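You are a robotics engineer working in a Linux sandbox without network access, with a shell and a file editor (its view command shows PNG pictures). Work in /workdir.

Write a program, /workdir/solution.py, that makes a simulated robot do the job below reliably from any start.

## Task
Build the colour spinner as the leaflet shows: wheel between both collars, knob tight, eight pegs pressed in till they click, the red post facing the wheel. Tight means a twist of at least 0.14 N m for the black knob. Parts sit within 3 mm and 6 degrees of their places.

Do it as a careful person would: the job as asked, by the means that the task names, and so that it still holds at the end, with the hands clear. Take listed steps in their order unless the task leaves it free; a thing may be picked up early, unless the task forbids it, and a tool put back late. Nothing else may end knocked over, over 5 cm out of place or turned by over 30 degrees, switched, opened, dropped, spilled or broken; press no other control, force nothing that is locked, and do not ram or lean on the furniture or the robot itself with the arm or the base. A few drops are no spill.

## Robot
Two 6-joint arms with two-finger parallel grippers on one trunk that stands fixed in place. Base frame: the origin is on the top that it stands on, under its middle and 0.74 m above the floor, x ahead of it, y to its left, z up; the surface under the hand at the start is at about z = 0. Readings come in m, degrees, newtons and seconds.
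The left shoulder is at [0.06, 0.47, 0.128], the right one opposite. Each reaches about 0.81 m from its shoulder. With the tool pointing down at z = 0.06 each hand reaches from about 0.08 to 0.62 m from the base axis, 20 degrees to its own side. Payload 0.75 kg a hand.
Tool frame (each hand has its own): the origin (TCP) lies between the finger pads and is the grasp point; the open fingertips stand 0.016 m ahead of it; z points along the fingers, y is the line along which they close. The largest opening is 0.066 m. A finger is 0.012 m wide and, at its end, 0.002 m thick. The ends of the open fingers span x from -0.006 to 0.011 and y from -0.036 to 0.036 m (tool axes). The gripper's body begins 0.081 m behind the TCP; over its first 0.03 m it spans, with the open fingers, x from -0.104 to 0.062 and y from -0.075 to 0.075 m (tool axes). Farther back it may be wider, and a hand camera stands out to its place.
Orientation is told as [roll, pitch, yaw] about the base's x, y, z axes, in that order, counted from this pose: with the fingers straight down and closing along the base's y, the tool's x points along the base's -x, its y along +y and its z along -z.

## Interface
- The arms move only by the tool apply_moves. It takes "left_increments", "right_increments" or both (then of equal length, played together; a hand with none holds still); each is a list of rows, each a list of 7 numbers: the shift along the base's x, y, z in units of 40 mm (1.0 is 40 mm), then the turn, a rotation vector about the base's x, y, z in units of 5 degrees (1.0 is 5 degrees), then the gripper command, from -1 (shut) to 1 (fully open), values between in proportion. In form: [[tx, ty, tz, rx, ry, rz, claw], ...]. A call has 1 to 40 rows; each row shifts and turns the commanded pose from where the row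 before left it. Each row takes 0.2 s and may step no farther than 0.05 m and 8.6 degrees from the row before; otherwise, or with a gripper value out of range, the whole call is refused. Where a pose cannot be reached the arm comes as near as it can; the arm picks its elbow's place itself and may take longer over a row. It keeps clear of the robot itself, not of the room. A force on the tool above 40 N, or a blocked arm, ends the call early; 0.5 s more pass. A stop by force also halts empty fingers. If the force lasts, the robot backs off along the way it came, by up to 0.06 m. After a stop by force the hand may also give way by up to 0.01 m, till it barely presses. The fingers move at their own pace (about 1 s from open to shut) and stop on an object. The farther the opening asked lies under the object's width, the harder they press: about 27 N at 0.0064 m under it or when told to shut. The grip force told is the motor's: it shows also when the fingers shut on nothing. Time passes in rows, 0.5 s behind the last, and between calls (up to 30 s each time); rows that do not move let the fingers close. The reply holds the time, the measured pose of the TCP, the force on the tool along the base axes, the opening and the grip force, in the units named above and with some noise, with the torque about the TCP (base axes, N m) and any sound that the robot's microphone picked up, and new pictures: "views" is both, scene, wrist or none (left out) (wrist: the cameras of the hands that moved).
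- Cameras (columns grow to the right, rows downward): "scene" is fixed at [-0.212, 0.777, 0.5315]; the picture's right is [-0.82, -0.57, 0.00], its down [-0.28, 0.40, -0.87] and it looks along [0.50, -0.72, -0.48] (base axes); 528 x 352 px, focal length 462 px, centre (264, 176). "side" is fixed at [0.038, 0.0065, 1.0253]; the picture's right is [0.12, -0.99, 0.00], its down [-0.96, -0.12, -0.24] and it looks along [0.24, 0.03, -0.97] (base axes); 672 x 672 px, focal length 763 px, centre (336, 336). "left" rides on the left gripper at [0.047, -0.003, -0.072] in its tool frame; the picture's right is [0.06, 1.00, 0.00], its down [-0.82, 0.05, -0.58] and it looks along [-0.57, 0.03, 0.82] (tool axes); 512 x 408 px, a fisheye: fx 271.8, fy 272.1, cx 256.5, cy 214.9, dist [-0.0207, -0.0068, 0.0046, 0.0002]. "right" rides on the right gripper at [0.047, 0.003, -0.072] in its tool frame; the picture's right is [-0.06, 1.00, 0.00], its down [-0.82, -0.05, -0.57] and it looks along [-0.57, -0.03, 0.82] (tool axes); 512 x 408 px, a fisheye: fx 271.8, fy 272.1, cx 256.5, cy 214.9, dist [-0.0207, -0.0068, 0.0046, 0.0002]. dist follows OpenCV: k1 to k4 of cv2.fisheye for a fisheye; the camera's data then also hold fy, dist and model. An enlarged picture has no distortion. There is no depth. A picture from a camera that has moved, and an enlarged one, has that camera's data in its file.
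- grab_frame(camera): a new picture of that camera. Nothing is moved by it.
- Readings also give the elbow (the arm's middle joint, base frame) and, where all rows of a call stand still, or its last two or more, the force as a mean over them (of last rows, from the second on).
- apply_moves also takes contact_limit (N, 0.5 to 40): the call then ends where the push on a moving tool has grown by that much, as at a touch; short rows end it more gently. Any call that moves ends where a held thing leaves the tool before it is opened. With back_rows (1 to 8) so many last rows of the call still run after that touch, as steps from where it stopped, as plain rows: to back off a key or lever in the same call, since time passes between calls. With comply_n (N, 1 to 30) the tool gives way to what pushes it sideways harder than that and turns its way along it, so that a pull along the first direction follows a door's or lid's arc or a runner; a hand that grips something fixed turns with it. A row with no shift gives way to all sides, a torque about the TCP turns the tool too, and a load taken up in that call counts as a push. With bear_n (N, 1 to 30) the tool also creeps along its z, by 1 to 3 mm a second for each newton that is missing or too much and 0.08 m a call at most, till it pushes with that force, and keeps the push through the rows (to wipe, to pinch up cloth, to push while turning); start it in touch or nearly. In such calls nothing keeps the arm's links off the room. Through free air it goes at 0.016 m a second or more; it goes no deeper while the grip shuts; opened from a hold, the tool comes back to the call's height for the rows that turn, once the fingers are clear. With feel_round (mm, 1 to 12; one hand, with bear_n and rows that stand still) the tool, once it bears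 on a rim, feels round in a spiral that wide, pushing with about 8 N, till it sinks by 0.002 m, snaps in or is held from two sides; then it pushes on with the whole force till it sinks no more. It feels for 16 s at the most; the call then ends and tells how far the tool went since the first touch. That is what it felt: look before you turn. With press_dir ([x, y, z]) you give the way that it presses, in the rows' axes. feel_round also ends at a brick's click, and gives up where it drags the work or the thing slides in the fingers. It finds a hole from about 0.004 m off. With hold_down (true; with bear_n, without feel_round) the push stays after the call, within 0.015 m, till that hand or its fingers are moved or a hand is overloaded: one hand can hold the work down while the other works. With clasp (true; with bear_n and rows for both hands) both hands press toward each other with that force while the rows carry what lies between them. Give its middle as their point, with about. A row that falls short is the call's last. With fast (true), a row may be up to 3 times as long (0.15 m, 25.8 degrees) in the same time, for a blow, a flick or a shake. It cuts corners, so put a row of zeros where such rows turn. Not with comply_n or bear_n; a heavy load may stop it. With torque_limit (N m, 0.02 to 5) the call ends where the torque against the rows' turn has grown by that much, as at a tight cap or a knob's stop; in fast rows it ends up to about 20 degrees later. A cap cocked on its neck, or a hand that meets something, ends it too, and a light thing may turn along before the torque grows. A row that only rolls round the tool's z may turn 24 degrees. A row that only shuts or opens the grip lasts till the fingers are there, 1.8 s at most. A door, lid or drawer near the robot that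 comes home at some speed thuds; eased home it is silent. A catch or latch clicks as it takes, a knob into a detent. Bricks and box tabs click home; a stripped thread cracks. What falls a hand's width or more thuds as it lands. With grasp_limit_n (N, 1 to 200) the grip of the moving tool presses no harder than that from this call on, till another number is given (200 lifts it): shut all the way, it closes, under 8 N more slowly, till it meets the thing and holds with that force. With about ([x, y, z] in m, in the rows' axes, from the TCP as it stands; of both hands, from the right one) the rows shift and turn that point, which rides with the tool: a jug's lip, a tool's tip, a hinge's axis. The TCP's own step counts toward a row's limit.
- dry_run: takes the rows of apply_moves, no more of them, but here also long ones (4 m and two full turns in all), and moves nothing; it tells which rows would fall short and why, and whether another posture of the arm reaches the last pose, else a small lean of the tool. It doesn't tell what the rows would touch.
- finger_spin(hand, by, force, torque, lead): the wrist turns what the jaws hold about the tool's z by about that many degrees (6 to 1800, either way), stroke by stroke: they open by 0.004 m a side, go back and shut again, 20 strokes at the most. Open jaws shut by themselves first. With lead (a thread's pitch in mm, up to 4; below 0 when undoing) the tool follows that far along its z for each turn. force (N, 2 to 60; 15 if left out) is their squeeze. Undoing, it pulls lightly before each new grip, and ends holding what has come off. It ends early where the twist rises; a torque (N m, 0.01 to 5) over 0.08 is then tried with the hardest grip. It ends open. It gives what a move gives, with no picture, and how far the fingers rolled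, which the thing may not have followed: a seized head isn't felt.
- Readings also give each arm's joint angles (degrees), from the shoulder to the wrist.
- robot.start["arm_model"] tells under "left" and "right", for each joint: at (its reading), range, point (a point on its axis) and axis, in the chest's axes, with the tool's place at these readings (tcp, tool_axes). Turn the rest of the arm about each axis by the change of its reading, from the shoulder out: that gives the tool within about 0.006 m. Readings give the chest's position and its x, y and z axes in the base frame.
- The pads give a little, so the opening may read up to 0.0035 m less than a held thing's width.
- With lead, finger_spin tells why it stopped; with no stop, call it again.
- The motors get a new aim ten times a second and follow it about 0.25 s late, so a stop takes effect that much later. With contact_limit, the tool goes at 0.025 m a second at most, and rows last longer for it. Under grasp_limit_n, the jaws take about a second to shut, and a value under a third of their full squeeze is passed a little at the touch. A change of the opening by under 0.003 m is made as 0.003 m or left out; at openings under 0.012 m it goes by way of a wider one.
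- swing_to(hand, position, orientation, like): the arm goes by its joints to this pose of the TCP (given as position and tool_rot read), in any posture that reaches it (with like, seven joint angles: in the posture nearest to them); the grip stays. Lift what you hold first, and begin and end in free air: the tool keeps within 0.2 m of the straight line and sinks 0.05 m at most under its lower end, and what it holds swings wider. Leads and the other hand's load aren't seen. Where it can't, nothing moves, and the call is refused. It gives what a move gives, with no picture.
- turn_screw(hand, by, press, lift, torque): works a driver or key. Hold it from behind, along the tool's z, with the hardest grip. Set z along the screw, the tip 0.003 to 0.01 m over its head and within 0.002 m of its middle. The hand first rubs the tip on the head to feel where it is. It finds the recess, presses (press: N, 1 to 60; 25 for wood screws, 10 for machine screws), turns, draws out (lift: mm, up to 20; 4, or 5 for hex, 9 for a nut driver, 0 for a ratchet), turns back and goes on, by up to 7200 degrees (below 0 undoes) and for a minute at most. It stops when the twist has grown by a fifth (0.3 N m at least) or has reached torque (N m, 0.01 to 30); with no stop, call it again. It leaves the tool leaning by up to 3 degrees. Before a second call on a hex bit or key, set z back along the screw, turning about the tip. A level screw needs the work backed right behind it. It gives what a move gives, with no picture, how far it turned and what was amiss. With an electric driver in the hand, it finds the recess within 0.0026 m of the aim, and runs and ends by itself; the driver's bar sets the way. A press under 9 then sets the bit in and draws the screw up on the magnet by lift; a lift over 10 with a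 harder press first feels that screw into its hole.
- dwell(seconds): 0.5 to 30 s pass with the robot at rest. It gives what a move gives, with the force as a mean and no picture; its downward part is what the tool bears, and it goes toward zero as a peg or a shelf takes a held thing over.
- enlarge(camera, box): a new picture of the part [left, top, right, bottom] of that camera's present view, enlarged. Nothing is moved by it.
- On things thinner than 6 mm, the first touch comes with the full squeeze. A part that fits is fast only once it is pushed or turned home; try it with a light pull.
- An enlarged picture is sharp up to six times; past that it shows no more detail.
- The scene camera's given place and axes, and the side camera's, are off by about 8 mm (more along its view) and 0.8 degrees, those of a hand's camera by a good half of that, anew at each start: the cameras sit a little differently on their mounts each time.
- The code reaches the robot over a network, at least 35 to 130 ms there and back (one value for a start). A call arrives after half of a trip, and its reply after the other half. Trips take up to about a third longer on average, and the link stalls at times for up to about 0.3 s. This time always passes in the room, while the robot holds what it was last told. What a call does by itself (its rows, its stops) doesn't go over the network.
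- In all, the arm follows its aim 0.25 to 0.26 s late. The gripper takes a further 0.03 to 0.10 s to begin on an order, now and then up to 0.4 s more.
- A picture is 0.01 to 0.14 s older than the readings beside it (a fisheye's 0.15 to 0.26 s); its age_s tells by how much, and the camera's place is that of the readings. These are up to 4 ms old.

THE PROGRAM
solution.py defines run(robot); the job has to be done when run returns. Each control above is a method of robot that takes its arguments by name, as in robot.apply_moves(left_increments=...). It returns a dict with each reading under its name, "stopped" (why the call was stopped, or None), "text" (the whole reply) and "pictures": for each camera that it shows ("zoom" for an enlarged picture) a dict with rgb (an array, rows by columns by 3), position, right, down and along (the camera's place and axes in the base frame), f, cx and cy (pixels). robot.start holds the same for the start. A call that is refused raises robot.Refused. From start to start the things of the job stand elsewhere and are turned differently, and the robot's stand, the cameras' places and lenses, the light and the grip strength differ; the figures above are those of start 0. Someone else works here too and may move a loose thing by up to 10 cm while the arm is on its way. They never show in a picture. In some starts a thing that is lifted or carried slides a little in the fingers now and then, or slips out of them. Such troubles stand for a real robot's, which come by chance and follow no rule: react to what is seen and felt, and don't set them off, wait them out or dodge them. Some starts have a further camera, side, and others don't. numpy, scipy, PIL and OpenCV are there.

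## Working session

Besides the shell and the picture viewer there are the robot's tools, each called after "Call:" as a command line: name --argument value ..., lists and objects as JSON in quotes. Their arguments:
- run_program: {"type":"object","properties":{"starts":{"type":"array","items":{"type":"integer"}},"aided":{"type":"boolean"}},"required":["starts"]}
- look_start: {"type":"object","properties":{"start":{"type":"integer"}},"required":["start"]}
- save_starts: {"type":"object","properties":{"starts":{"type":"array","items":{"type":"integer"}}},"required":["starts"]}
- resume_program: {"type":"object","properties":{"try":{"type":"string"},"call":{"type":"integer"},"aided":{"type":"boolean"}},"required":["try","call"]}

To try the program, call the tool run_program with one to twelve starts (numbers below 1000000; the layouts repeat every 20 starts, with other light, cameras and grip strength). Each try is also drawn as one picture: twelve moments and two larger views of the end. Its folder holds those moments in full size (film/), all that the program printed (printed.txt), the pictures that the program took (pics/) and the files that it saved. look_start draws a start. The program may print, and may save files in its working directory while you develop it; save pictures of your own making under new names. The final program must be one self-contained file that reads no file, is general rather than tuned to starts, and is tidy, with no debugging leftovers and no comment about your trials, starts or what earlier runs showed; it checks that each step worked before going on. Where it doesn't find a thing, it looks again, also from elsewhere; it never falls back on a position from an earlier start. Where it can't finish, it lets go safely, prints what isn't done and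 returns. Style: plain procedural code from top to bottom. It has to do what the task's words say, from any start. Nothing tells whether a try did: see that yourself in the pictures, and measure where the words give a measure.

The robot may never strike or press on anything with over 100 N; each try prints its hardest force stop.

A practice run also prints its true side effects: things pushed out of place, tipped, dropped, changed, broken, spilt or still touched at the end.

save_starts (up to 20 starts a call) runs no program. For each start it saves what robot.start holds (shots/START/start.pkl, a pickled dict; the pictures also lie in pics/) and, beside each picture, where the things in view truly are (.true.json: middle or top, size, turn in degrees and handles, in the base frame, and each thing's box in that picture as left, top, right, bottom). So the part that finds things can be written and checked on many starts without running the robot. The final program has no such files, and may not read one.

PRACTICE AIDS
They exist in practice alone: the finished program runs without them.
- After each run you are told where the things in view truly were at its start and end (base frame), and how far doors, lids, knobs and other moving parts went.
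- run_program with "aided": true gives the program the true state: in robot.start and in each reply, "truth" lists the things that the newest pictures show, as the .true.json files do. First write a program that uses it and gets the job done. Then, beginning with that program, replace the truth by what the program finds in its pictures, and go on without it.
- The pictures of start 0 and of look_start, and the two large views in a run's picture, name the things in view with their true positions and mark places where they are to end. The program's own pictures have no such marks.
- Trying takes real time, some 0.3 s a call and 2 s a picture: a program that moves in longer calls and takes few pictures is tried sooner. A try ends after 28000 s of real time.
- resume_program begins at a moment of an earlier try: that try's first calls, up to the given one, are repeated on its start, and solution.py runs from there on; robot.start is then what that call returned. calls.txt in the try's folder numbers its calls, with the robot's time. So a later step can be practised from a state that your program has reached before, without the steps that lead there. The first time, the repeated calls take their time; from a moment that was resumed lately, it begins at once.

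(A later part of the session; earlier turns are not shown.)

```bash
cd /workdir && grep -n "LOG('  move'" src/d_motion.py | cut -c1-420; cat > t98.py <<'E'
import re,glob,sys,numpy as np
np.set_printoptions(precision=2,suppress=True,linewidth=200)
A=lambda s: np.array(s.split(),float)
rows=[]
for d in sorted(glob.glob('/workdir/runs/03[04]_start*')+glob.glob('/workdir/runs/04[0125]_start*')):
    try: t=open(d+'/log.txt').read()
    except: continue
    for p in t.split('PICK peg ')[1:]:
        p=p.split('PICK')[0].split('TROUBLE')[0]
        if not p.startswith('right'): continue
        parts=p.split('  LAND ')
        for k,(before,q) in enumerate(zip(parts,parts[1:])):
            pr=re.findall(r'PRESS (\d+) \[(.*?)\] \[(.*?)\] (\w+)',q)
            M=re.findall(r'move r \S+ \[(.*?)\] miss \[(.*?)\] \[(.*?)\] dq \[(.*?)\] F \[(.*?)\] M \[(.*?)\] lead \[(.*?)\]',before)
            if not pr or len(M)<2: continue
            land=A(re.match(r'\S+ \S+ \[(.*?)\]',q)[1]); hv=A(re.findall(r'hover miss \[(.*?)\]',before)[-1])
            rows.append(dict(d=d[-12:],dy=land[1]-hv[1],y=land[1],hy=hv[1],qmiss=A(M[-1][2]),dq=A(M[-1][3]),F=A(M[-1][4]),lead0=A(M[-2][6]),lead1=A(M[-1][6]),ok=pr[-1][3]=='True'))
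dy=np.array([r['dy'] for r in rows]); print(len(rows),dy.mean(),dy.std(),np.std([r['hy'] for r in rows]))
for a,b in ((-5,-1.2),(-1.2,-0.6),(-0.6,-0.2),(-0.2,0.2),(0.2,3)):
    S=[r for r in rows if a<=r['dy']<b]
    print(a,b,len(S),'ok %.2f'%np.mean([r['ok'] for r in S]))
    for k in ('qmiss','dq','F','lead0','lead1'): print('    ',k,np.mean([r[k] for r in S],0),np.std([r[k] for r in S],0))
for d in sorted({r['d'] for r in rows})[-24:]: print(d,np.array([r['dy'] for r in rows if r['d']==d][:14]).round(1))
E
python3 t98.py | cut -c1-200
```

```text
179:    LOG('  move', side[0], reply['clock'], true_pose(side)[:3, 3] * 1000, 'miss', (arm['reading'] - forward(side, q))[:3, 3] * 1000, (joints(side, arm['reading']) - q) / DEG, 'dq', (q - first) / DEG, 'F', arm['force'], 'M', arm['moment'] * 100, 'lead', (joints(side, arm['command']) - joints(side, arm['reading']) + slack(q)[0]) / DEG, 'w', arm['opening'], arm['squeeze'], SOUND(reply))  #DEV
643 -0.5175738724727839 0.5513611253770729 0.3608415547874895
-5 -1.2 71 ok 0.31
     qmiss [-0.11 -0.08 -0.17 -0.15  0.05  0.05] [0.08 0.16 0.35 0.24 0.34 0.26]
     dq [-0.    0.55  1.63 -0.03 -2.17  0.02] [0.01 0.22 0.4  0.14 0.3  0.27]
     F [0.11 0.55 2.65] [0.56 0.92 1.31]
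     lead0 [-0.31  0.8   0.21  0.13 -0.13 -0.32] [0.18 0.29 0.5  0.24 0.36 0.34]
     lead1 [-0.19  0.88  0.43  0.04 -0.16  0.09] [0.18 0.24 0.42 0.32 0.34 0.46]
-1.2 -0.6 164 ok 0.48
     qmiss [-0.07 -0.08 -0.15 -0.02  0.05 -0.01] [0.06 0.16 0.31 0.16 0.31 0.2 ]
     dq [-0.    0.5   1.66  0.01 -2.15 -0.05] [0.02 0.17 0.31 0.11 0.23 0.23]
     F [-0.03  0.35  2.63] [0.56 0.89 1.33]
     lead0 [-0.31  0.84  0.2   0.13 -0.08 -0.27] [0.14 0.31 0.55 0.23 0.39 0.31]
     lead1 [-0.23  0.92  0.36  0.05 -0.14  0.01] [0.14 0.32 0.57 0.25 0.4  0.43]
-0.6 -0.2 191 ok 0.66
     qmiss [-0.04 -0.08 -0.15  0.02  0.08  0.  ] [0.05 0.13 0.26 0.13 0.27 0.19]
     dq [-0.01  0.5   1.65  0.05 -2.14 -0.08] [0.02 0.18 0.32 0.15 0.24 0.27]
     F [-0.12  0.44  2.55] [0.65 0.94 1.13]
     lead0 [-0.31  0.83  0.25  0.13 -0.11 -0.32] [0.17 0.32 0.59 0.24 0.41 0.32]
     lead1 [-0.27  0.92  0.42  0.08 -0.18 -0.09] [0.17 0.32 0.59 0.26 0.41 0.48]
-0.2 0.2 179 ok 0.83
     qmiss [-0.02 -0.09 -0.15  0.05  0.08 -0.01] [0.04 0.13 0.27 0.11 0.28 0.18]
     dq [-0.    0.51  1.64  0.03 -2.14 -0.05] [0.02 0.19 0.29 0.1  0.21 0.23]
     F [-0.14  0.34  2.75] [0.62 0.96 1.2 ]
     lead0 [-0.29  0.83  0.24  0.14 -0.08 -0.28] [0.14 0.31 0.55 0.23 0.41 0.28]
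     lead1 [-0.27  0.91  0.42  0.08 -0.16 -0.05] [0.14 0.31 0.56 0.23 0.41 0.39]
0.2 3 38 ok 0.82
     qmiss [-0.01 -0.1  -0.09  0.12  0.05  0.01] [0.03 0.15 0.34 0.12 0.34 0.23]
     dq [-0.01  0.48  1.72  0.07 -2.17 -0.14] [0.03 0.14 0.28 0.14 0.21 0.34]
     F [-0.14  0.16  2.93] [0.62 1.21 1.16]
     lead0 [-0.31  0.74  0.39  0.22 -0.21 -0.28] [0.12 0.27 0.49 0.17 0.33 0.26]
     lead1 [-0.3   0.84  0.56  0.1  -0.25 -0.09] [0.11 0.23 0.41 0.22 0.34 0.37]
041_start226 [-0.3  0.   0.  -0.1 -1.3 -0.5 -0.2 -1.6  0.3  0.6 -1.  -1.2 -1.1  0.4]
042_start402 [-0.5 -0.1  0.   0.  -0.4 -1.4 -1.  -1.5  0.  -0.5 -2.  -1.  -0.7 -1.8]
042_start403 [ 0.  -0.7  0.2 -0.6 -0.8 -0.6  0.  -1.  -0.1 -0.6]
042_start404 [-0.1 -0.3 -0.4  0.   0.5  0.7  0.  -0.5 -0.2]
042_start406 [-0.9 -0.7 -0.1 -0.9 -1.3 -0.4 -0.4 -0.1 -0.3 -0.4 -0.2 -0.2 -0.7 -0.3]
042_start408 [-0.3 -0.7 -0.6 -0.5 -0.1 -1.7 -0.7 -0.3 -1.5 -0.5 -1.3]
042_start409 [ 0.2 -0.3 -0.2  0.  -0.4  0.4 -0.1 -0.7  0.3 -0.1]
042_start411 [-0.4 -0.1  0.1 -0.7 -1.2 -0.4 -0.4 -0.5 -0.7 -0.8 -0.7 -0.9 -1.  -0.5]
042_start413 [ 0.1 -1.3 -1.2 -0.9 -0.3 -0.3 -0.4  0.2 -0.7 -0.8 -1.   0.3 -0.2]
042_start416 [-0.1  0.2 -0.5 -0.8 -0.3 -0.1 -0.8 -0.4 -0.4]
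042_start417 [-0.5 -1.1 -0.1 -0.9 -0.2 -0.3 -1.3 -0.1 -0.3 -0.5]
042_start419 [-0.7  0.  -0.8  0.  -0.2 -0.2 -0.1 -0.4 -0.3]
045_start412 [-0.4 -0.5  0.  -0.1 -0.3 -1.9 -0.1 -0.2 -0.3]
045_start420 [-0.9 -0.8  0.2 -0.6  0.  -2.3 -0.7 -1.2 -0.7 -2.6 -1.5 -0.2  0.2 -0.3]
045_start421 [-0.1  0.1 -1.2 -0.7 -0.3  0.1  0.3 -0.5 -0.3]
045_start425 [-0.2 -1.1 -1.6 -0.4 -1.3 -0.1 -0.3 -1.5 -1.3 -1.2 -0.2 -0.5 -0.3 -0.1]
045_start427 [-0.6  0.   0.3 -0.7  0.1  0.   0.3 -0.7 -0.8 -0.2]
045_start430 [-0.1 -0.2 -0.8 -0.2  0.1 -0.1 -0.3 -0.2 -0.9]
045_start432 [-0.3 -1.8 -0.2 -1.2  0.  -0.1 -0.8 -0.5 -0.5 -0.1 -0.1  0.2 -1.2 -1.4]
045_start434 [-1.6 -2.  -1.3  0.  -0.9 -0.2 -1.4 -0.8 -0.6 -0.7 -0.1 -0.1 -0.3 -0.7]
045_start435 [ 0.  -0.6 -0.2 -0.5 -0.2 -0.3  0.1 -0.4 -0.7 -1.3]
045_start438 [ 0.1 -0.4 -1.7 -2.  -0.9 -2.7  0.  -0.8  0.3 -1.7 -2.  -0.1 -0.5 -0.1]
045_start442 [ 0.2 -0.3 -0.7 -0.5  0.1 -0.8 -2.3 -0.8 -0.6 -0.1 -1.1 -0.  -0.1 -0.6]
045_start449 [-0.3 -0.2 -0.6 -0.3 -0.3  0.  -0.1  0. ]
```

```bash
cd /workdir && cp -r src src_v045 && ls && wc -l src/* && cat final.sh build.sh && cat xq.py | head -30
```

```text
__pycache__
build.sh
cand_v034.py
dev.py
devhead.py
drop.py
ds.py
e1.py
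e10.py
e11.py
e12.py
e13.py
e14.py
e15.py
e16.py
e17.py
e18.py
e19.py
e2.py
e20.py
e21.py
e3.py
e4.py
e5.py
e6.py
e7.py
e8.py
e9.py
ed.py
explib.py
fake.py
final.sh
fit0.py
good_v032.py
kin.py
layouts.pkl
lg.py
lint.py
mont.py
off.py
pegstat.py
pics
plot.py
runs
shots
show.py
sm.sh
solution.py
src
src_v023
src_v024
src_v027
src_v029
src_v032
src_v034
src_v040
src_v045
start0
t1.py
t10.py
t11.py
t12.py
t13.py
t14.py
t15.py
t16.py
t17.py
t18.py
t19.py
t2.py
t20.py
t21.py
t22.py
t23.py
t24.py
t25.py
t26.py
t27.py
t28.py
t29.py
t3.py
t30.py
t31.py
t32.py
t33.py
t34.py
t35.py
t36.py
t37.py
t37.txt
t38.py
t39.py
t4.py
t40.py
t41.py
t42.py
t43.py
t44.py
t45.py
t46.py
t47.py
t48.py
t49.py
t5.py
t50.py
t51.py
t52.py
t53.py
t54.py
t55.py
t56.py
t57.py
t58.py
t59.py
t6.py
t60.py
t61.py
t62.py
t63.py
t64.py
t65.py
t66.py
t67.py
t68.py
t69.py
t7.py
t70.py
t71.py
t72.py
t73.py
t74.py
t75.py
t76.py
t8.py
t9.py
t90.py
t91.py
t92.py
t93.py
t94.py
t95.py
t96.py
t97.py
t98.py
v
x1.py
x10.py
x11.py
x2.py
x3.py
x4.py
x5.py
x6.py
x7.py
x8.py
x9.py
xhead.py
xq.py
  129 src/a_geometry.py
  160 src/b_edges.py
  146 src/c_shapes.py
  180 src/d_motion.py
  139 src/e_seeing.py
  205 src/f_parts.py
  624 src/g_hands.py
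  340 src/h_steps.py
 1923 total
#!/bin/bash
# final.sh: the program without its development lines
cd /workdir; cat src/[a-z]_*.py | grep -v '#DEV$' > solution.py
python3 -m py_compile solution.py && wc -l solution.py
#!/bin/bash
# build.sh extra.py [state.pkl]: development build with logging
cd /workdir; cat src/a_*.py devhead.py src/[b-z]_*.py $1 > solution.py
if [ -n "$2" ]; then echo "STATE = '$(base64 -w0 $2)'" >> solution.py; else echo "STATE = None" >> solution.py; fi
python3 -m py_compile solution.py
def TRUTH(side, name): pass
```

```bash
cd /workdir && cat src/h_steps.py
```

```text
# ---------------------------------------------------------------- the steps

COLLAR_SEAT, WHEEL_SEAT = flat(*SPINDLE[:2], BASE_TOP), flat(*SPINDLE[:2], BASE_TOP + 0.012)
TOP_COLLAR_SEAT, KNOB_SEAT = flat(0, 0, HUB_TOP), flat(0, 0, HUB_TOP + 0.012)
POST_SEAT = flat(*SOCKET - 0.006 * UP, np.pi)
STACK = lathe((DISC, HUB_RADIUS), (0.071, HUB_RADIUS))
SPINDLE_SHOULDER = 0.080
STROKE = 140  # how far the hand turns the knob, in degrees to either side

# Where a part does not go in, it is aimed again, a little aside by one of these.
ASIDE = np.array([(0, 0), (0.5, -0.6), (-0.8, 0.4), (1.1, 0.6), (-0.5, -1.1), (0, 1.2), (1.5, -0.4)]) / 1000


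def survey():
    """Finds the board, the wheel and the base, and sees each from three sides to calibrate the arms."""
    for side in arms:
        regain_aim(side)
    for side, name, floor, centre in (('right', 'board', 0, (0.3, -0.17)), ('left', 'wheel', TRAY_FLOOR, (0.33, 0.36)),
                                      ('left', 'base', 0, (0.3, 0.12))):
        for aside in ((0, 0), (-0.06, 0), (0, -0.09), (0, 0.07), (0.06, 0)):
            point = np.add(centre, aside)
            shot = look(side, (grasp_pose((*point, 0.27), 0, -6 * DEG), FAST), opening=FULL_OPENING)
            found = shot and discover(shot, name, floor, point, 0.2)
            if found:
                break
        require(found, f'the {name} is not to be found')
        for turn, lean, height in ((-35, 10, 0.16), (45, 15, 0.14)):
            point = things[name][:3, 3]
            yaw = turn * DEG + 0.5 * azimuth(side, point)
            tool = grasp_pose(carry(flat(*point, yaw), (0, 0, height)), yaw, lean * DEG * (name != 'base'))
            loosen(name, 0.0003, 0.1 * DEG)
            shot = look(side, (tool, FAST)) if ease(side, tool) > -0.5 else None
            if shot and not track(shot, name):
                discover(shot, name, floor, point, 0.14)


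def thread_on(side, anchor, place, watcher=None):
    """Slides the held collar or wheel down the spindle to its place."""
    to_shoulder = things['base'][2, 3] + SPINDLE_SHOULDER - (things[anchor] @ place)[2, 3]
    goal = hover(side, anchor, place, to_shoulder + 0.018, 0.0008, watcher)
    left = lower(side, goal, [to_shoulder - 0.006, 0.001])
    require(left < to_shoulder - 0.003, 'the part does not go over the spindle')


def standing(kind, anchor, place, side, leeway=0.002):
    """The pose of a part that is seen to stand at a place on the anchor, or None. In doubt both hands look."""
    for favourite in (side, other(side)):
        shot = locate(anchor, favourite, place)
        target = things[anchor] @ place
        found, share = max((fit_part(shot, kind, target @ flat(0, 0, 0, turn * DEG), 0.001, leeway)
                            for turn in ((0, 18) if kind == 'knob' else (0,))), key=lambda fit: fit[1])
        score = (share + coloured(shot, kind, found)) * (norm((found - target)[:3, 3]) < 1.5 * leeway)
        LOG('   seated', kind, (found - target)[:3, 3] * 1000, '%.2f' % share, '%.2f' % coloured(shot, kind, found))  #DEV
        if abs(score - 0.65) > 0.15:
            break
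    return found if score > 0.65 else None


def seated(kind, anchor, place, side):
    return standing(kind, anchor, place, side) is not None


def add_collar(anchor, place):
    """Threads a collar on the spindle, onto the base or the wheel."""
    if holding():
        locate(anchor, 'right')
    elif seated('collar', anchor, place, 'right'):
        return
    side = fetch('collar', anchor, place)
    thread_on(side, anchor, place)
    let_go(side)
    require(seated('collar', anchor, place, side), 'the collar is not seated')


def wheel_is_on():
    """Looks whether the wheel lies on the lower collar."""
    locate('base', 'left')
    if holding():
        return False
    locate('wheel', 'left')
    return norm(things['wheel'][:3, 3] - (things['base'] @ WHEEL_SEAT)[:3, 3]) < 0.005


def seat_wheel():
    """Takes it that the wheel is at its seat, to be measured there anew."""
    things['wheel'] = flat(*(things['base'] @ WHEEL_SEAT)[:3, 3], heading(things['wheel'][:, 0]))
    forget('wheel')


def add_wheel():
    """Threads the wheel on. It hides the spindle from the hand that holds it, so the other one watches."""
    if not wheel_is_on():
        side = fetch('wheel', 'base', WHEEL_SEAT)
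        watcher = other(side)
        sight = viewpoint(watcher, carry(things['base'] @ WHEEL_SEAT, BIG['wheel']['extent']), 0.15)[1]
        move(watcher, *route(watcher, sight), opening=FULL_OPENING)
        thread_on(side, 'base', WHEEL_SEAT, watcher)
        let_go(side, 0.09)
        seat_wheel()
        require(wheel_is_on(), 'the wheel is not seated')
    job['mounted'] = True
    seat_wheel()


def screw_down(side):
    """Turns the gripped knob, stroke by stroke, to its stop.

    It is pressed so that the base stays put, and never pulled, or a rib may catch on an opening finger.
    """
    centre = flat(*(things['wheel'] @ raised(KNOB_SEAT, 0.005))[:3, 3])
    ahead = azimuth(side, centre[:3, 3])

    def at(turn):
        return centre @ grasp('knob', ahead + turn * DEG, 0)

    def level_at(turn):
        return raised(at(turn), (true_pose(side) - at(turn))[2, 3])

    def present():
        return wrap(facing(true_pose(side)) - ahead) / DEG

    for _ in range(16):
        stroke = [(level_at(turn), FAST) for turn in np.linspace(present(), -STROKE, 9)]
        move(side, stroke[0], push=10, rest=2)
        stopped = move(side, *stroke[1:], push=10, torque_limit=0.3)['stopped']
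        if stopped:
            replies = move(side, (level_at(present() - 12), SLOW), push=14, rest=1), move(side, push=14, rest=1)
            twisting = [reply[side + '_moment'][2] for reply in replies]
            LOG('  STROKE', _, twisting, true_pose(side)[:3, 3] * 1000); TRUTH(side, ('knob', 'base'))  #DEV
        move(side, (true_pose(side), SLOW), push=2, rest=1)
        if stopped:
            return 'torque' in stopped and np.mean(twisting) > 0.25
        move(side, opening=0.044, rest=3, push=0)
        move(side, *[(at(turn), FAST) for turn in np.linspace(present(), STROKE, 9)[1:]], push=0)
        move(side, opening=0, rest=4, push=0)
        if not grips(side, PARTS['knob']['width']):
            break
    return False


def set_on_stud(side):
    """Sets the held knob down till the stud is in it."""
    for aside in ASIDE:
        goal = raised(hover(side, 'wheel', KNOB_SEAT @ flat(*1.1 * aside), 0.018, 0.0006), 0.005)
        move(side, (goal, SLOW), push=0)
        LOG('  STUD', aside * 1000, (true_pose(side) - goal)[:3, 3] * 1000)  #DEV
        if (true_pose(side) - goal)[2, 3] < 0.0042:
            return
        move(side, (raised(true_pose(side), 0.012), SLOW), push=0)
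        regain_aim(side)
    raise Trouble('the knob does not go over the stud')


def add_knob():
    """Sets the knob on the stud, unless it is there already, and screws it tight."""
    on_stud = standing('knob', 'wheel', raised(KNOB_SEAT, 0.004), 'left', 0.005)
    if on_stud is not None and not holding():
        way = best_way('knob', takings('knob', on_stud), on_stud)
        require(way['merit'] > -0.5, 'the knob is out of reach')
        side = way['side']
        take_hold('knob', way)
    else:
        side = fetch('knob', 'wheel', KNOB_SEAT)
        set_on_stud(side)
    part_with(side)
    tight = screw_down(side)
    let_go(side)
    require(tight and seated('knob', 'wheel', KNOB_SEAT, side), 'the knob is not tight')


def off_station(number):
    """How far the wheel has to turn anticlockwise to bring this hole nearest to the right shoulder."""
    wheel = things['wheel']
    return wrap(heading(SHOULDER['right'] - wheel[:3, 3]) - heading(wheel[:, 0]) - number * 45 * DEG)


def nearest_hole(numbers):
    return min(numbers, key=lambda number: abs(off_station(number)))


def turn_wheel():
    """Turns the wheel on by one hole, with the nearest fitted peg between the right hand's open fingers."""
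    number = nearest_hole(job['pegs'])
    turn = off_station(number - 1)

    def at(share, height, lean, swing):
        point = carry(things['wheel'] @ flat(0, 0, height, share * turn), hole(number))
        return flat(*point) @ grasp('peg', azimuth('right', point) + swing * DEG, lean * DEG)

    slant = max(((lean, swing) for lean in range(15, 46, 5) for swing in range(0, 46, 15)),
                key=lambda slant: min(ease('right', at(share, 0.02, *slant)) for share in (0, 1)) - sum(slant) / 300)
    LOG('TURN', turn / DEG, slant)  #DEV
    park('left')
    shot = look('right', *route('right', at(0, 0.04, *slant)), (at(0, 0.03, *slant), SLOW),
                opening=PARTS['peg']['width'] + 0.008)
    require(follow(shot, 'wheel'), 'the wheel is not where it was')
    move('right', *[(at(share, 0.004, *slant), 0.006) for share in np.linspace(0, 1.07, 7)], push=0, rest=2)
    move('right', (at(1, 0.04, *slant), 0.008), push=0)
    things['wheel'] = things['wheel'] @ flat(0, 0, 0, turn)


def count_pegs():
    """Looks at the wheel, and strikes out the pegs whose holes show dark and open."""
    shot = locate('wheel', 'right')
    for number in list(job['pegs']):
        frame = things['wheel'] @ flat(*hole(number))
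        spots = carry(frame, np.vstack([circle((0, 0, 0), 0.0015, 8)[0], circle((0, 0, 0), 0.005, 8)[0]]))
        brightness = sample(shot['tints'], project(shot, carry(inv(camera(shot)), spots))[None])[0, :, 2]
        LOG('   peg', number, '%.2f %.2f' % (brightness[8:].mean() - brightness[:8].mean(), coloured(shot, 'peg', frame)))  #DEV
        dark = visible(shot, spots).all() and brightness[:8].mean() < brightness[8:].mean() - 0.6
        if dark and coloured(shot, 'peg', frame) < 0.3:
            job['pegs'].remove(number)


def press_in(side, goal):
    """Sets the held peg's pin down on its hole and presses. Returns whether the peg snapped in."""
    job['snapped'], start, bias = False, true_pose(side), arms[side]['bias']
    ahead = flat(0, 0, 0, facing(goal))[:3, 0]
    gap = (goal - start)[:3, 3]
    keep_lead(side)
    move(side, (pose(ahead * (ahead @ gap - 0.0006) + UP * (gap[2] + 0.005)) @ start, 0.003), push=0)
    LOG('  LAND', 0.6, 0, carry(flat(0, 0, 0, -heading(ahead)), (true_pose(side) - goal)[:3, 3]) * 1000, arms[side]['force'])  #DEV
    seat = raised(true_pose(side), (goal - true_pose(side))[2, 3])
    for push, highest in ((4, 1), (8, 0.0053), (12, 0.0036), (15, 0.0036), (18, 0)):
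        move(side, (seat, SLOW), push=push, rest=1)
        LOG('  PRESS', push, carry(flat(0, 0, 0, -heading(ahead)), (true_pose(side) - goal)[:3, 3]) * 1000, arms[side]['force'], job['snapped'])  #DEV
        if job['snapped'] or (true_pose(side) - seat)[2, 3] > highest:
            break
    move(side, (raised(true_pose(side), 0.001), SLOW), push=0, rest=1)
    arms[side]['bias'] = bias
    return job['snapped']


def add_peg(number):
    """Fits a peg in this hole of the wheel."""
    place = flat(*hole(number), number * 45 * DEG)
    side = fetch('peg', 'wheel', place, 'right')
    for aside in ASIDE:
        if press_in(side, hover(side, 'wheel', place @ flat(*aside), 0.018, 0.00045)):
            job['pegs'].append(number)
            LOG('SNAP', aside * 1000)  #DEV
            let_go(side)
            job['left_at'] = None
            return
        move(side, (raised(true_pose(side), 0.015), SLOW), push=0)
        regain_aim(side)
    arms[side]['held']['sure'] = False
    raise Trouble('the peg does not snap in')


def add_pegs(count):
    """Goes on until the wheel is seen to have so many pegs."""
    for _ in range(12):
        count_pegs()
        if len(job['pegs']) >= count:
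            return
        number = nearest_hole(open_holes())
        if holding() or abs(off_station(number)) < 25 * DEG:
            add_peg(number)
            if len(job['pegs']) == count < 8:
                return
        else:
            turn_wheel()
    raise Trouble('the wheel does not turn')


def add_post():
    """Presses the post into its socket, with the pointer toward the wheel."""
    if seated('post', 'base', POST_SEAT, 'right') and not holding():
        return
    side = fetch('post', 'base', POST_SEAT)
    goal = hover(side, 'base', POST_SEAT, 0.023, 0.0007)
    require(lower(side, goal, [0.008]) < 0.012, 'the post does not enter its socket')
    for push in (8, 14):
        move(side, (goal, SLOW), push=push, rest=2)
        LOG('  POST', push, (true_pose(side) - goal)[:3, 3] * 1000, arms[side]['force']); TRUTH(side, 'post')  #DEV
    move(side, (true_pose(side), SLOW), push=0, rest=1)
    let_go(side)
    require(seated('post', 'base', POST_SEAT, side), 'the post is not seated')


def clear_hands():
    """Sets down whatever is still held, and takes both hands away."""
    for side, arm in arms.items():
        if arm['held']:
            put_back(side)
    for side in arms:
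        park(side)


STEPS = [('finding the parts', survey),
         ('the lower collar', add_collar, 'base', COLLAR_SEAT),
         ('the wheel', add_wheel),
         ('the upper collar', add_collar, 'wheel', TOP_COLLAR_SEAT),
         ('the knob', add_knob),
         *[(f'peg {count}', add_pegs, count) for count in range(1, 9)],
         ('the red post', add_post)]


def recover():
    """Brings both hands up into free air, open unless they hold a part."""
    job['upset'] = True
    for side, arm in arms.items():
        arm['bias'] = np.zeros(6)
        if not (arm['held'] and grips(side, arm['held']['way']['width'])):
            part_with(side)
            move(side, opening=min(max(arm['opening'], 0.012) + SPREAD, FULL_OPENING), rest=3, push=0)
        if lift_needed(side, true_pose(side)) > 0:
            move(side, (raised(true_pose(side), lift_needed(side, true_pose(side))), 0.008), push=0)
        regain_aim(side)


def attempt(step, *arguments):
    """Tries a step several times. Returns whether it got done."""
    for count in range(6):
        try:
            if count or step is clear_hands:
                recover()
            step(*arguments)
            return True
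        except (Trouble, job['robot'].Refused) as trouble:
            print(f'Trouble: {trouble}.')
            LOG('TROUBLE', trouble)  #DEV
    return False


def run(robot):
    begin(robot)
    job['robot'] = COUNTED(robot)  #DEV
    if STATE: RESTORE(robot)  #DEV
    CHECK(job['done'])  #DEV
    while job['done'] < len(STEPS) and attempt(*STEPS[job['done']][1:]):
        job.update(done=job['done'] + 1, left_at=None, upset=False)
        CHECK(job['done'])  #DEV
    attempt(clear_hands)
    FLUSH()  #DEV
    missing = [step[0] for step in STEPS[job['done']:]]
    print('Not done: ' + ', '.join(missing) + '.' if missing else 'The colour spinner is built.')
```

```bash
cd /workdir && cat src/d_motion.py
```

```text
# ---------------------------------------------------------------- what the program knows

FULL_OPENING = 0.066
STIFFNESS = np.array([43, 260, 330, 15, 70, 15])  # of the joints, in N m per radian
BLOCKS = {'left': np.arange(0, 12), 'right': np.arange(12, 24),
          'board': np.arange(24, 30), 'base': np.arange(30, 36), 'wheel': np.arange(36, 42)}
ARM_DOUBT = np.r_[np.array([1.5, 0.8, 0.8, 3, 2.2, 3]) * DEG, [0.0006] * 3, [0.3 * DEG] * 3]
FAST, SLOW = 0.03, 0.004  # lengths of a row

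job = {}     # the robot, how far the job has got, and the covariance of all that is in doubt
arms = {}    # for each arm its readings, its commanded pose, its calibration and what it holds
things = {}  # poses of the board, the base and the wheel


class Trouble(Exception):
    """Something did not go as planned."""


def require(condition, otherwise):
    if not condition:
        raise Trouble(otherwise)


def begin(robot):
    job.update(robot=robot, doubt=np.zeros((42, 42)), done=0, mounted=False, snapped=False,
               pegs=[],       # the wheel's holes that have their peg
               bare=set(),    # the board's holes that have none
               loose={kind: [] for kind in ('collar', 'knob', 'peg', 'post')},
               left_at=None,  # where a part was last let go or lost
               upset=False)   # whether it may have fallen
    things.clear()
    for side in SHOULDER:
        arms[side] = dict(command=tool_reading(robot.start, side), asked=FULL_OPENING, error=np.zeros(12),
                          bias=np.zeros(6), way=np.zeros(6), mount=None, held=None, aim_known=False)
        job['doubt'][np.ix_(BLOCKS[side], BLOCKS[side])] = arm_doubt(side)
    note(robot.start)


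def arm_doubt(side):
    """The covariance of an arm's errors: degrees in the joints, yet only millimetres at the tool."""
    doubt, tool = np.diag(ARM_DOUBT**2), grasp_pose((0.33, 0.2 if side == 'left' else -0.2, 0.1), 0)
    slopes = np.array([(true_pose(side, tool, step) - tool)[:3, 3] / 1e-5 for step in 1e-5 * np.eye(12)])
    return inv(inv(doubt) + slopes @ slopes.T / 0.003**2)


def note(reply):
    """Takes in a reply's readings and sounds."""
    heard = reply['text'].partition('heard:')[2].split('\n')[0]
    job['snapped'] = (job['snapped'] or 'snap' in heard or 'click' in heard) and 'pop' not in heard
    for side, arm in arms.items():
        arm.update(reading=tool_reading(reply, side), opening=reply[side + '_grip_width'],
                   angles=list(reply[side + '_joint angles']))
        arm.update(squeeze=reply[side + '_grip_force'], force=np.array(reply[side + '_contact_force']), moment=np.array(reply[side + '_moment']))  #DEV
    return reply


def true_pose(side, reading=None, error=None):
    """Where the tool truly is: the joints' readings are off by constant angles."""
    reading = arms[side]['reading'] if reading is None else reading
    error = arms[side]['error'] if error is None else error
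    return forward(side, joints(side, reading) + error[:6]) @ twist(error[6:])


def wanted_joints(side, tool):
    """The readings of the joints when the tool is truly at this pose."""
    error = arms[side]['error']
    return joints(side, tool @ inv(twist(error[6:]))) - error[:6]


# ---------------------------------------------------------------- moving

def slack(q):
    """How far gravity pulls each joint off its aim, and how far friction holds it back."""
    elbow = ELBOW_OFFSET * np.cos(q[1]) + UPPER_ARM * np.sin(q[1])
    forearm = FOREARM * np.sin(q[1] + q[2])
    sag = np.array([0, 3.0 * elbow + 2.0 * forearm, 2.1 * forearm, 0, 0, 0])
    return sag * DEG, np.array([0.27, 0.42 + 1.4 * max(elbow, 0), 0.5, 0.17, 0.17, 0.3]) * DEG


def give(side, q, force):
    """How far the joints' aims have to lead for the fingertips to press down with this force."""
    heights = [carry(forward(side, q + step), (0.004, 0, 0.016))[2] for step in 1e-5 * np.eye(7, 6, -1)]
    return -force * (heights[1:] - heights[0]) / 1e-5 / STIFFNESS


def rows_to(side, goal):
    """Rows that take the commanded pose to a goal, in the whole steps that the robot counts in."""
    arm, rows = arms[side], []
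    while not rows or count > 1:
        shift = goal[:3, 3] - arm['command'][:3, 3]
        turn = untwist(goal @ inv(arm['command']))[3:] / DEG
        count = int(max(norm(shift) / 0.048, norm(turn) / 8.3)) + 1
        shift, turn = np.round(shift / count, 4), np.round(turn / count, 2)
        place = arm['command'][:3, 3] + shift
        arm['command'] = pose(turn=turn * DEG) @ arm['command']
        arm['command'][:3, 3] = place
        rows.append([*(shift / 0.04).tolist(), *(turn / 5).tolist(), float(2 * arm['asked'] / FULL_OPENING - 1)])
    return rows


def keep_lead(side):
    """Takes the joints' present lead for granted, so that joints that need not move stay still."""
    arm = arms[side]
    q = joints(side, arm['reading'])
    sag, friction = slack(q)
    arm['bias'] = joints(side, arm['command']) - q + sag - arm['way'] * friction


def lose_aim(side):
    """After a stop or a call that steers by itself, the commanded pose is only roughly known."""
    arms[side].update(command=arms[side]['reading'], aim_known=False)


def swing_up(side):
    """Lifts the hand a little, by a call that sets its commanded pose outright."""
    arm = arms[side]
    aim = raised(arm['reading'], 0.01)
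    angles = Rotation.from_matrix((aim @ FINGERS_DOWN)[:3, :3]).as_euler('xyz', degrees=True).round(1)
    note(job['robot'].swing_to(hand=side, position=aim[:3, 3].tolist(), orientation=angles.tolist(),
                               like=arm['angles']))
    arm.update(command=aim, aim_known=True)


def regain_aim(side):
    """Makes the commanded pose known again, in free air. An arm that has no room to swing is parked first."""
    try:
        if not arms[side]['aim_known']:
            swing_up(side)
    except job['robot'].Refused:
        LOG('REFUSED')  #DEV
        park(side)
        swing_up(side)


def move(side, *legs, opening=None, rest=0, push=None, **options):
    """Moves the tool through true poses, each given with the length of its steps.

    The aims lead the joints by their sag and friction. What is still missing at the end of a
    move through free air is remembered and made up for in the next ones. A move that may touch
    something is given `push`: how hard it is to press down, in newtons.
    """
    arm = arms[side]
    arm['asked'] = arm['asked'] if opening is None else opening
    q, rows, free = joints(side, arm['reading']), [], push is None
    first = q  #DEV
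    for goal, step in legs:
        target = wanted_joints(side, goal)
        origin, start, end = q, forward(side, q)[:3, 3], forward(side, target)[:3, 3]
        count = int(max(norm(end - start), 0.25 * abs(target - q).max()) / step) + 1
        for share in np.arange(1, count + 1) / count:
            between = forward(side, origin + share * (target - origin))
            between[:3, 3] = start + share * (end - start)
            before, q = q, joints(side, between)
            arm['way'] = np.where(abs(q - before) * count > 0.05 * DEG, np.sign(q - before), arm['way'])
            if push:
                arm['way'][1:3] = 1
            sag, friction = slack(q)
            aims = q - sag + arm['way'] * friction + arm['bias'] + give(side, q, push or 0)
            rows += rows_to(side, forward(side, aims))
    rows += rows_to(side, arm['command']) * rest
    while rows:
        part, rows = rows[:40], rows[40:]
        wanted = {key: value for key, value in options.items() if key != 'views' or not rows}
        reply = note(job['robot'].apply_moves(**{side + '_increments': part}, **wanted))
        if reply['stopped']:
            LOG('STOP', reply['stopped'], SOUND(reply))  #DEV
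            lose_aim(side)
            require(not free, reply['stopped'].partition(';')[0])
            return reply
        astray = free and arm['aim_known'] and not rows and norm((arm['reading'] - forward(side, q))[:3, 3]) > 0.025
        if astray or 'out of reach' in reply['text']:
            LOG('SHORT', reply['text'])  #DEV
            lose_aim(side)
            raise Trouble(f'the {side} arm fell short')
    if free and legs and arm['aim_known'] and legs[-1][1] < FAST:
        arm['bias'] += 0.5 * np.clip(q - joints(side, arm['reading']), -DEG, DEG)
    LOG('  move', side[0], reply['clock'], true_pose(side)[:3, 3] * 1000, 'miss', (arm['reading'] - forward(side, q))[:3, 3] * 1000, (joints(side, arm['reading']) - q) / DEG, 'dq', (q - first) / DEG, 'F', arm['force'], 'M', arm['moment'] * 100, 'lead', (joints(side, arm['command']) - joints(side, arm['reading']) + slack(q)[0]) / DEG, 'w', arm['opening'], arm['squeeze'], SOUND(reply))  #DEV
    return reply
```

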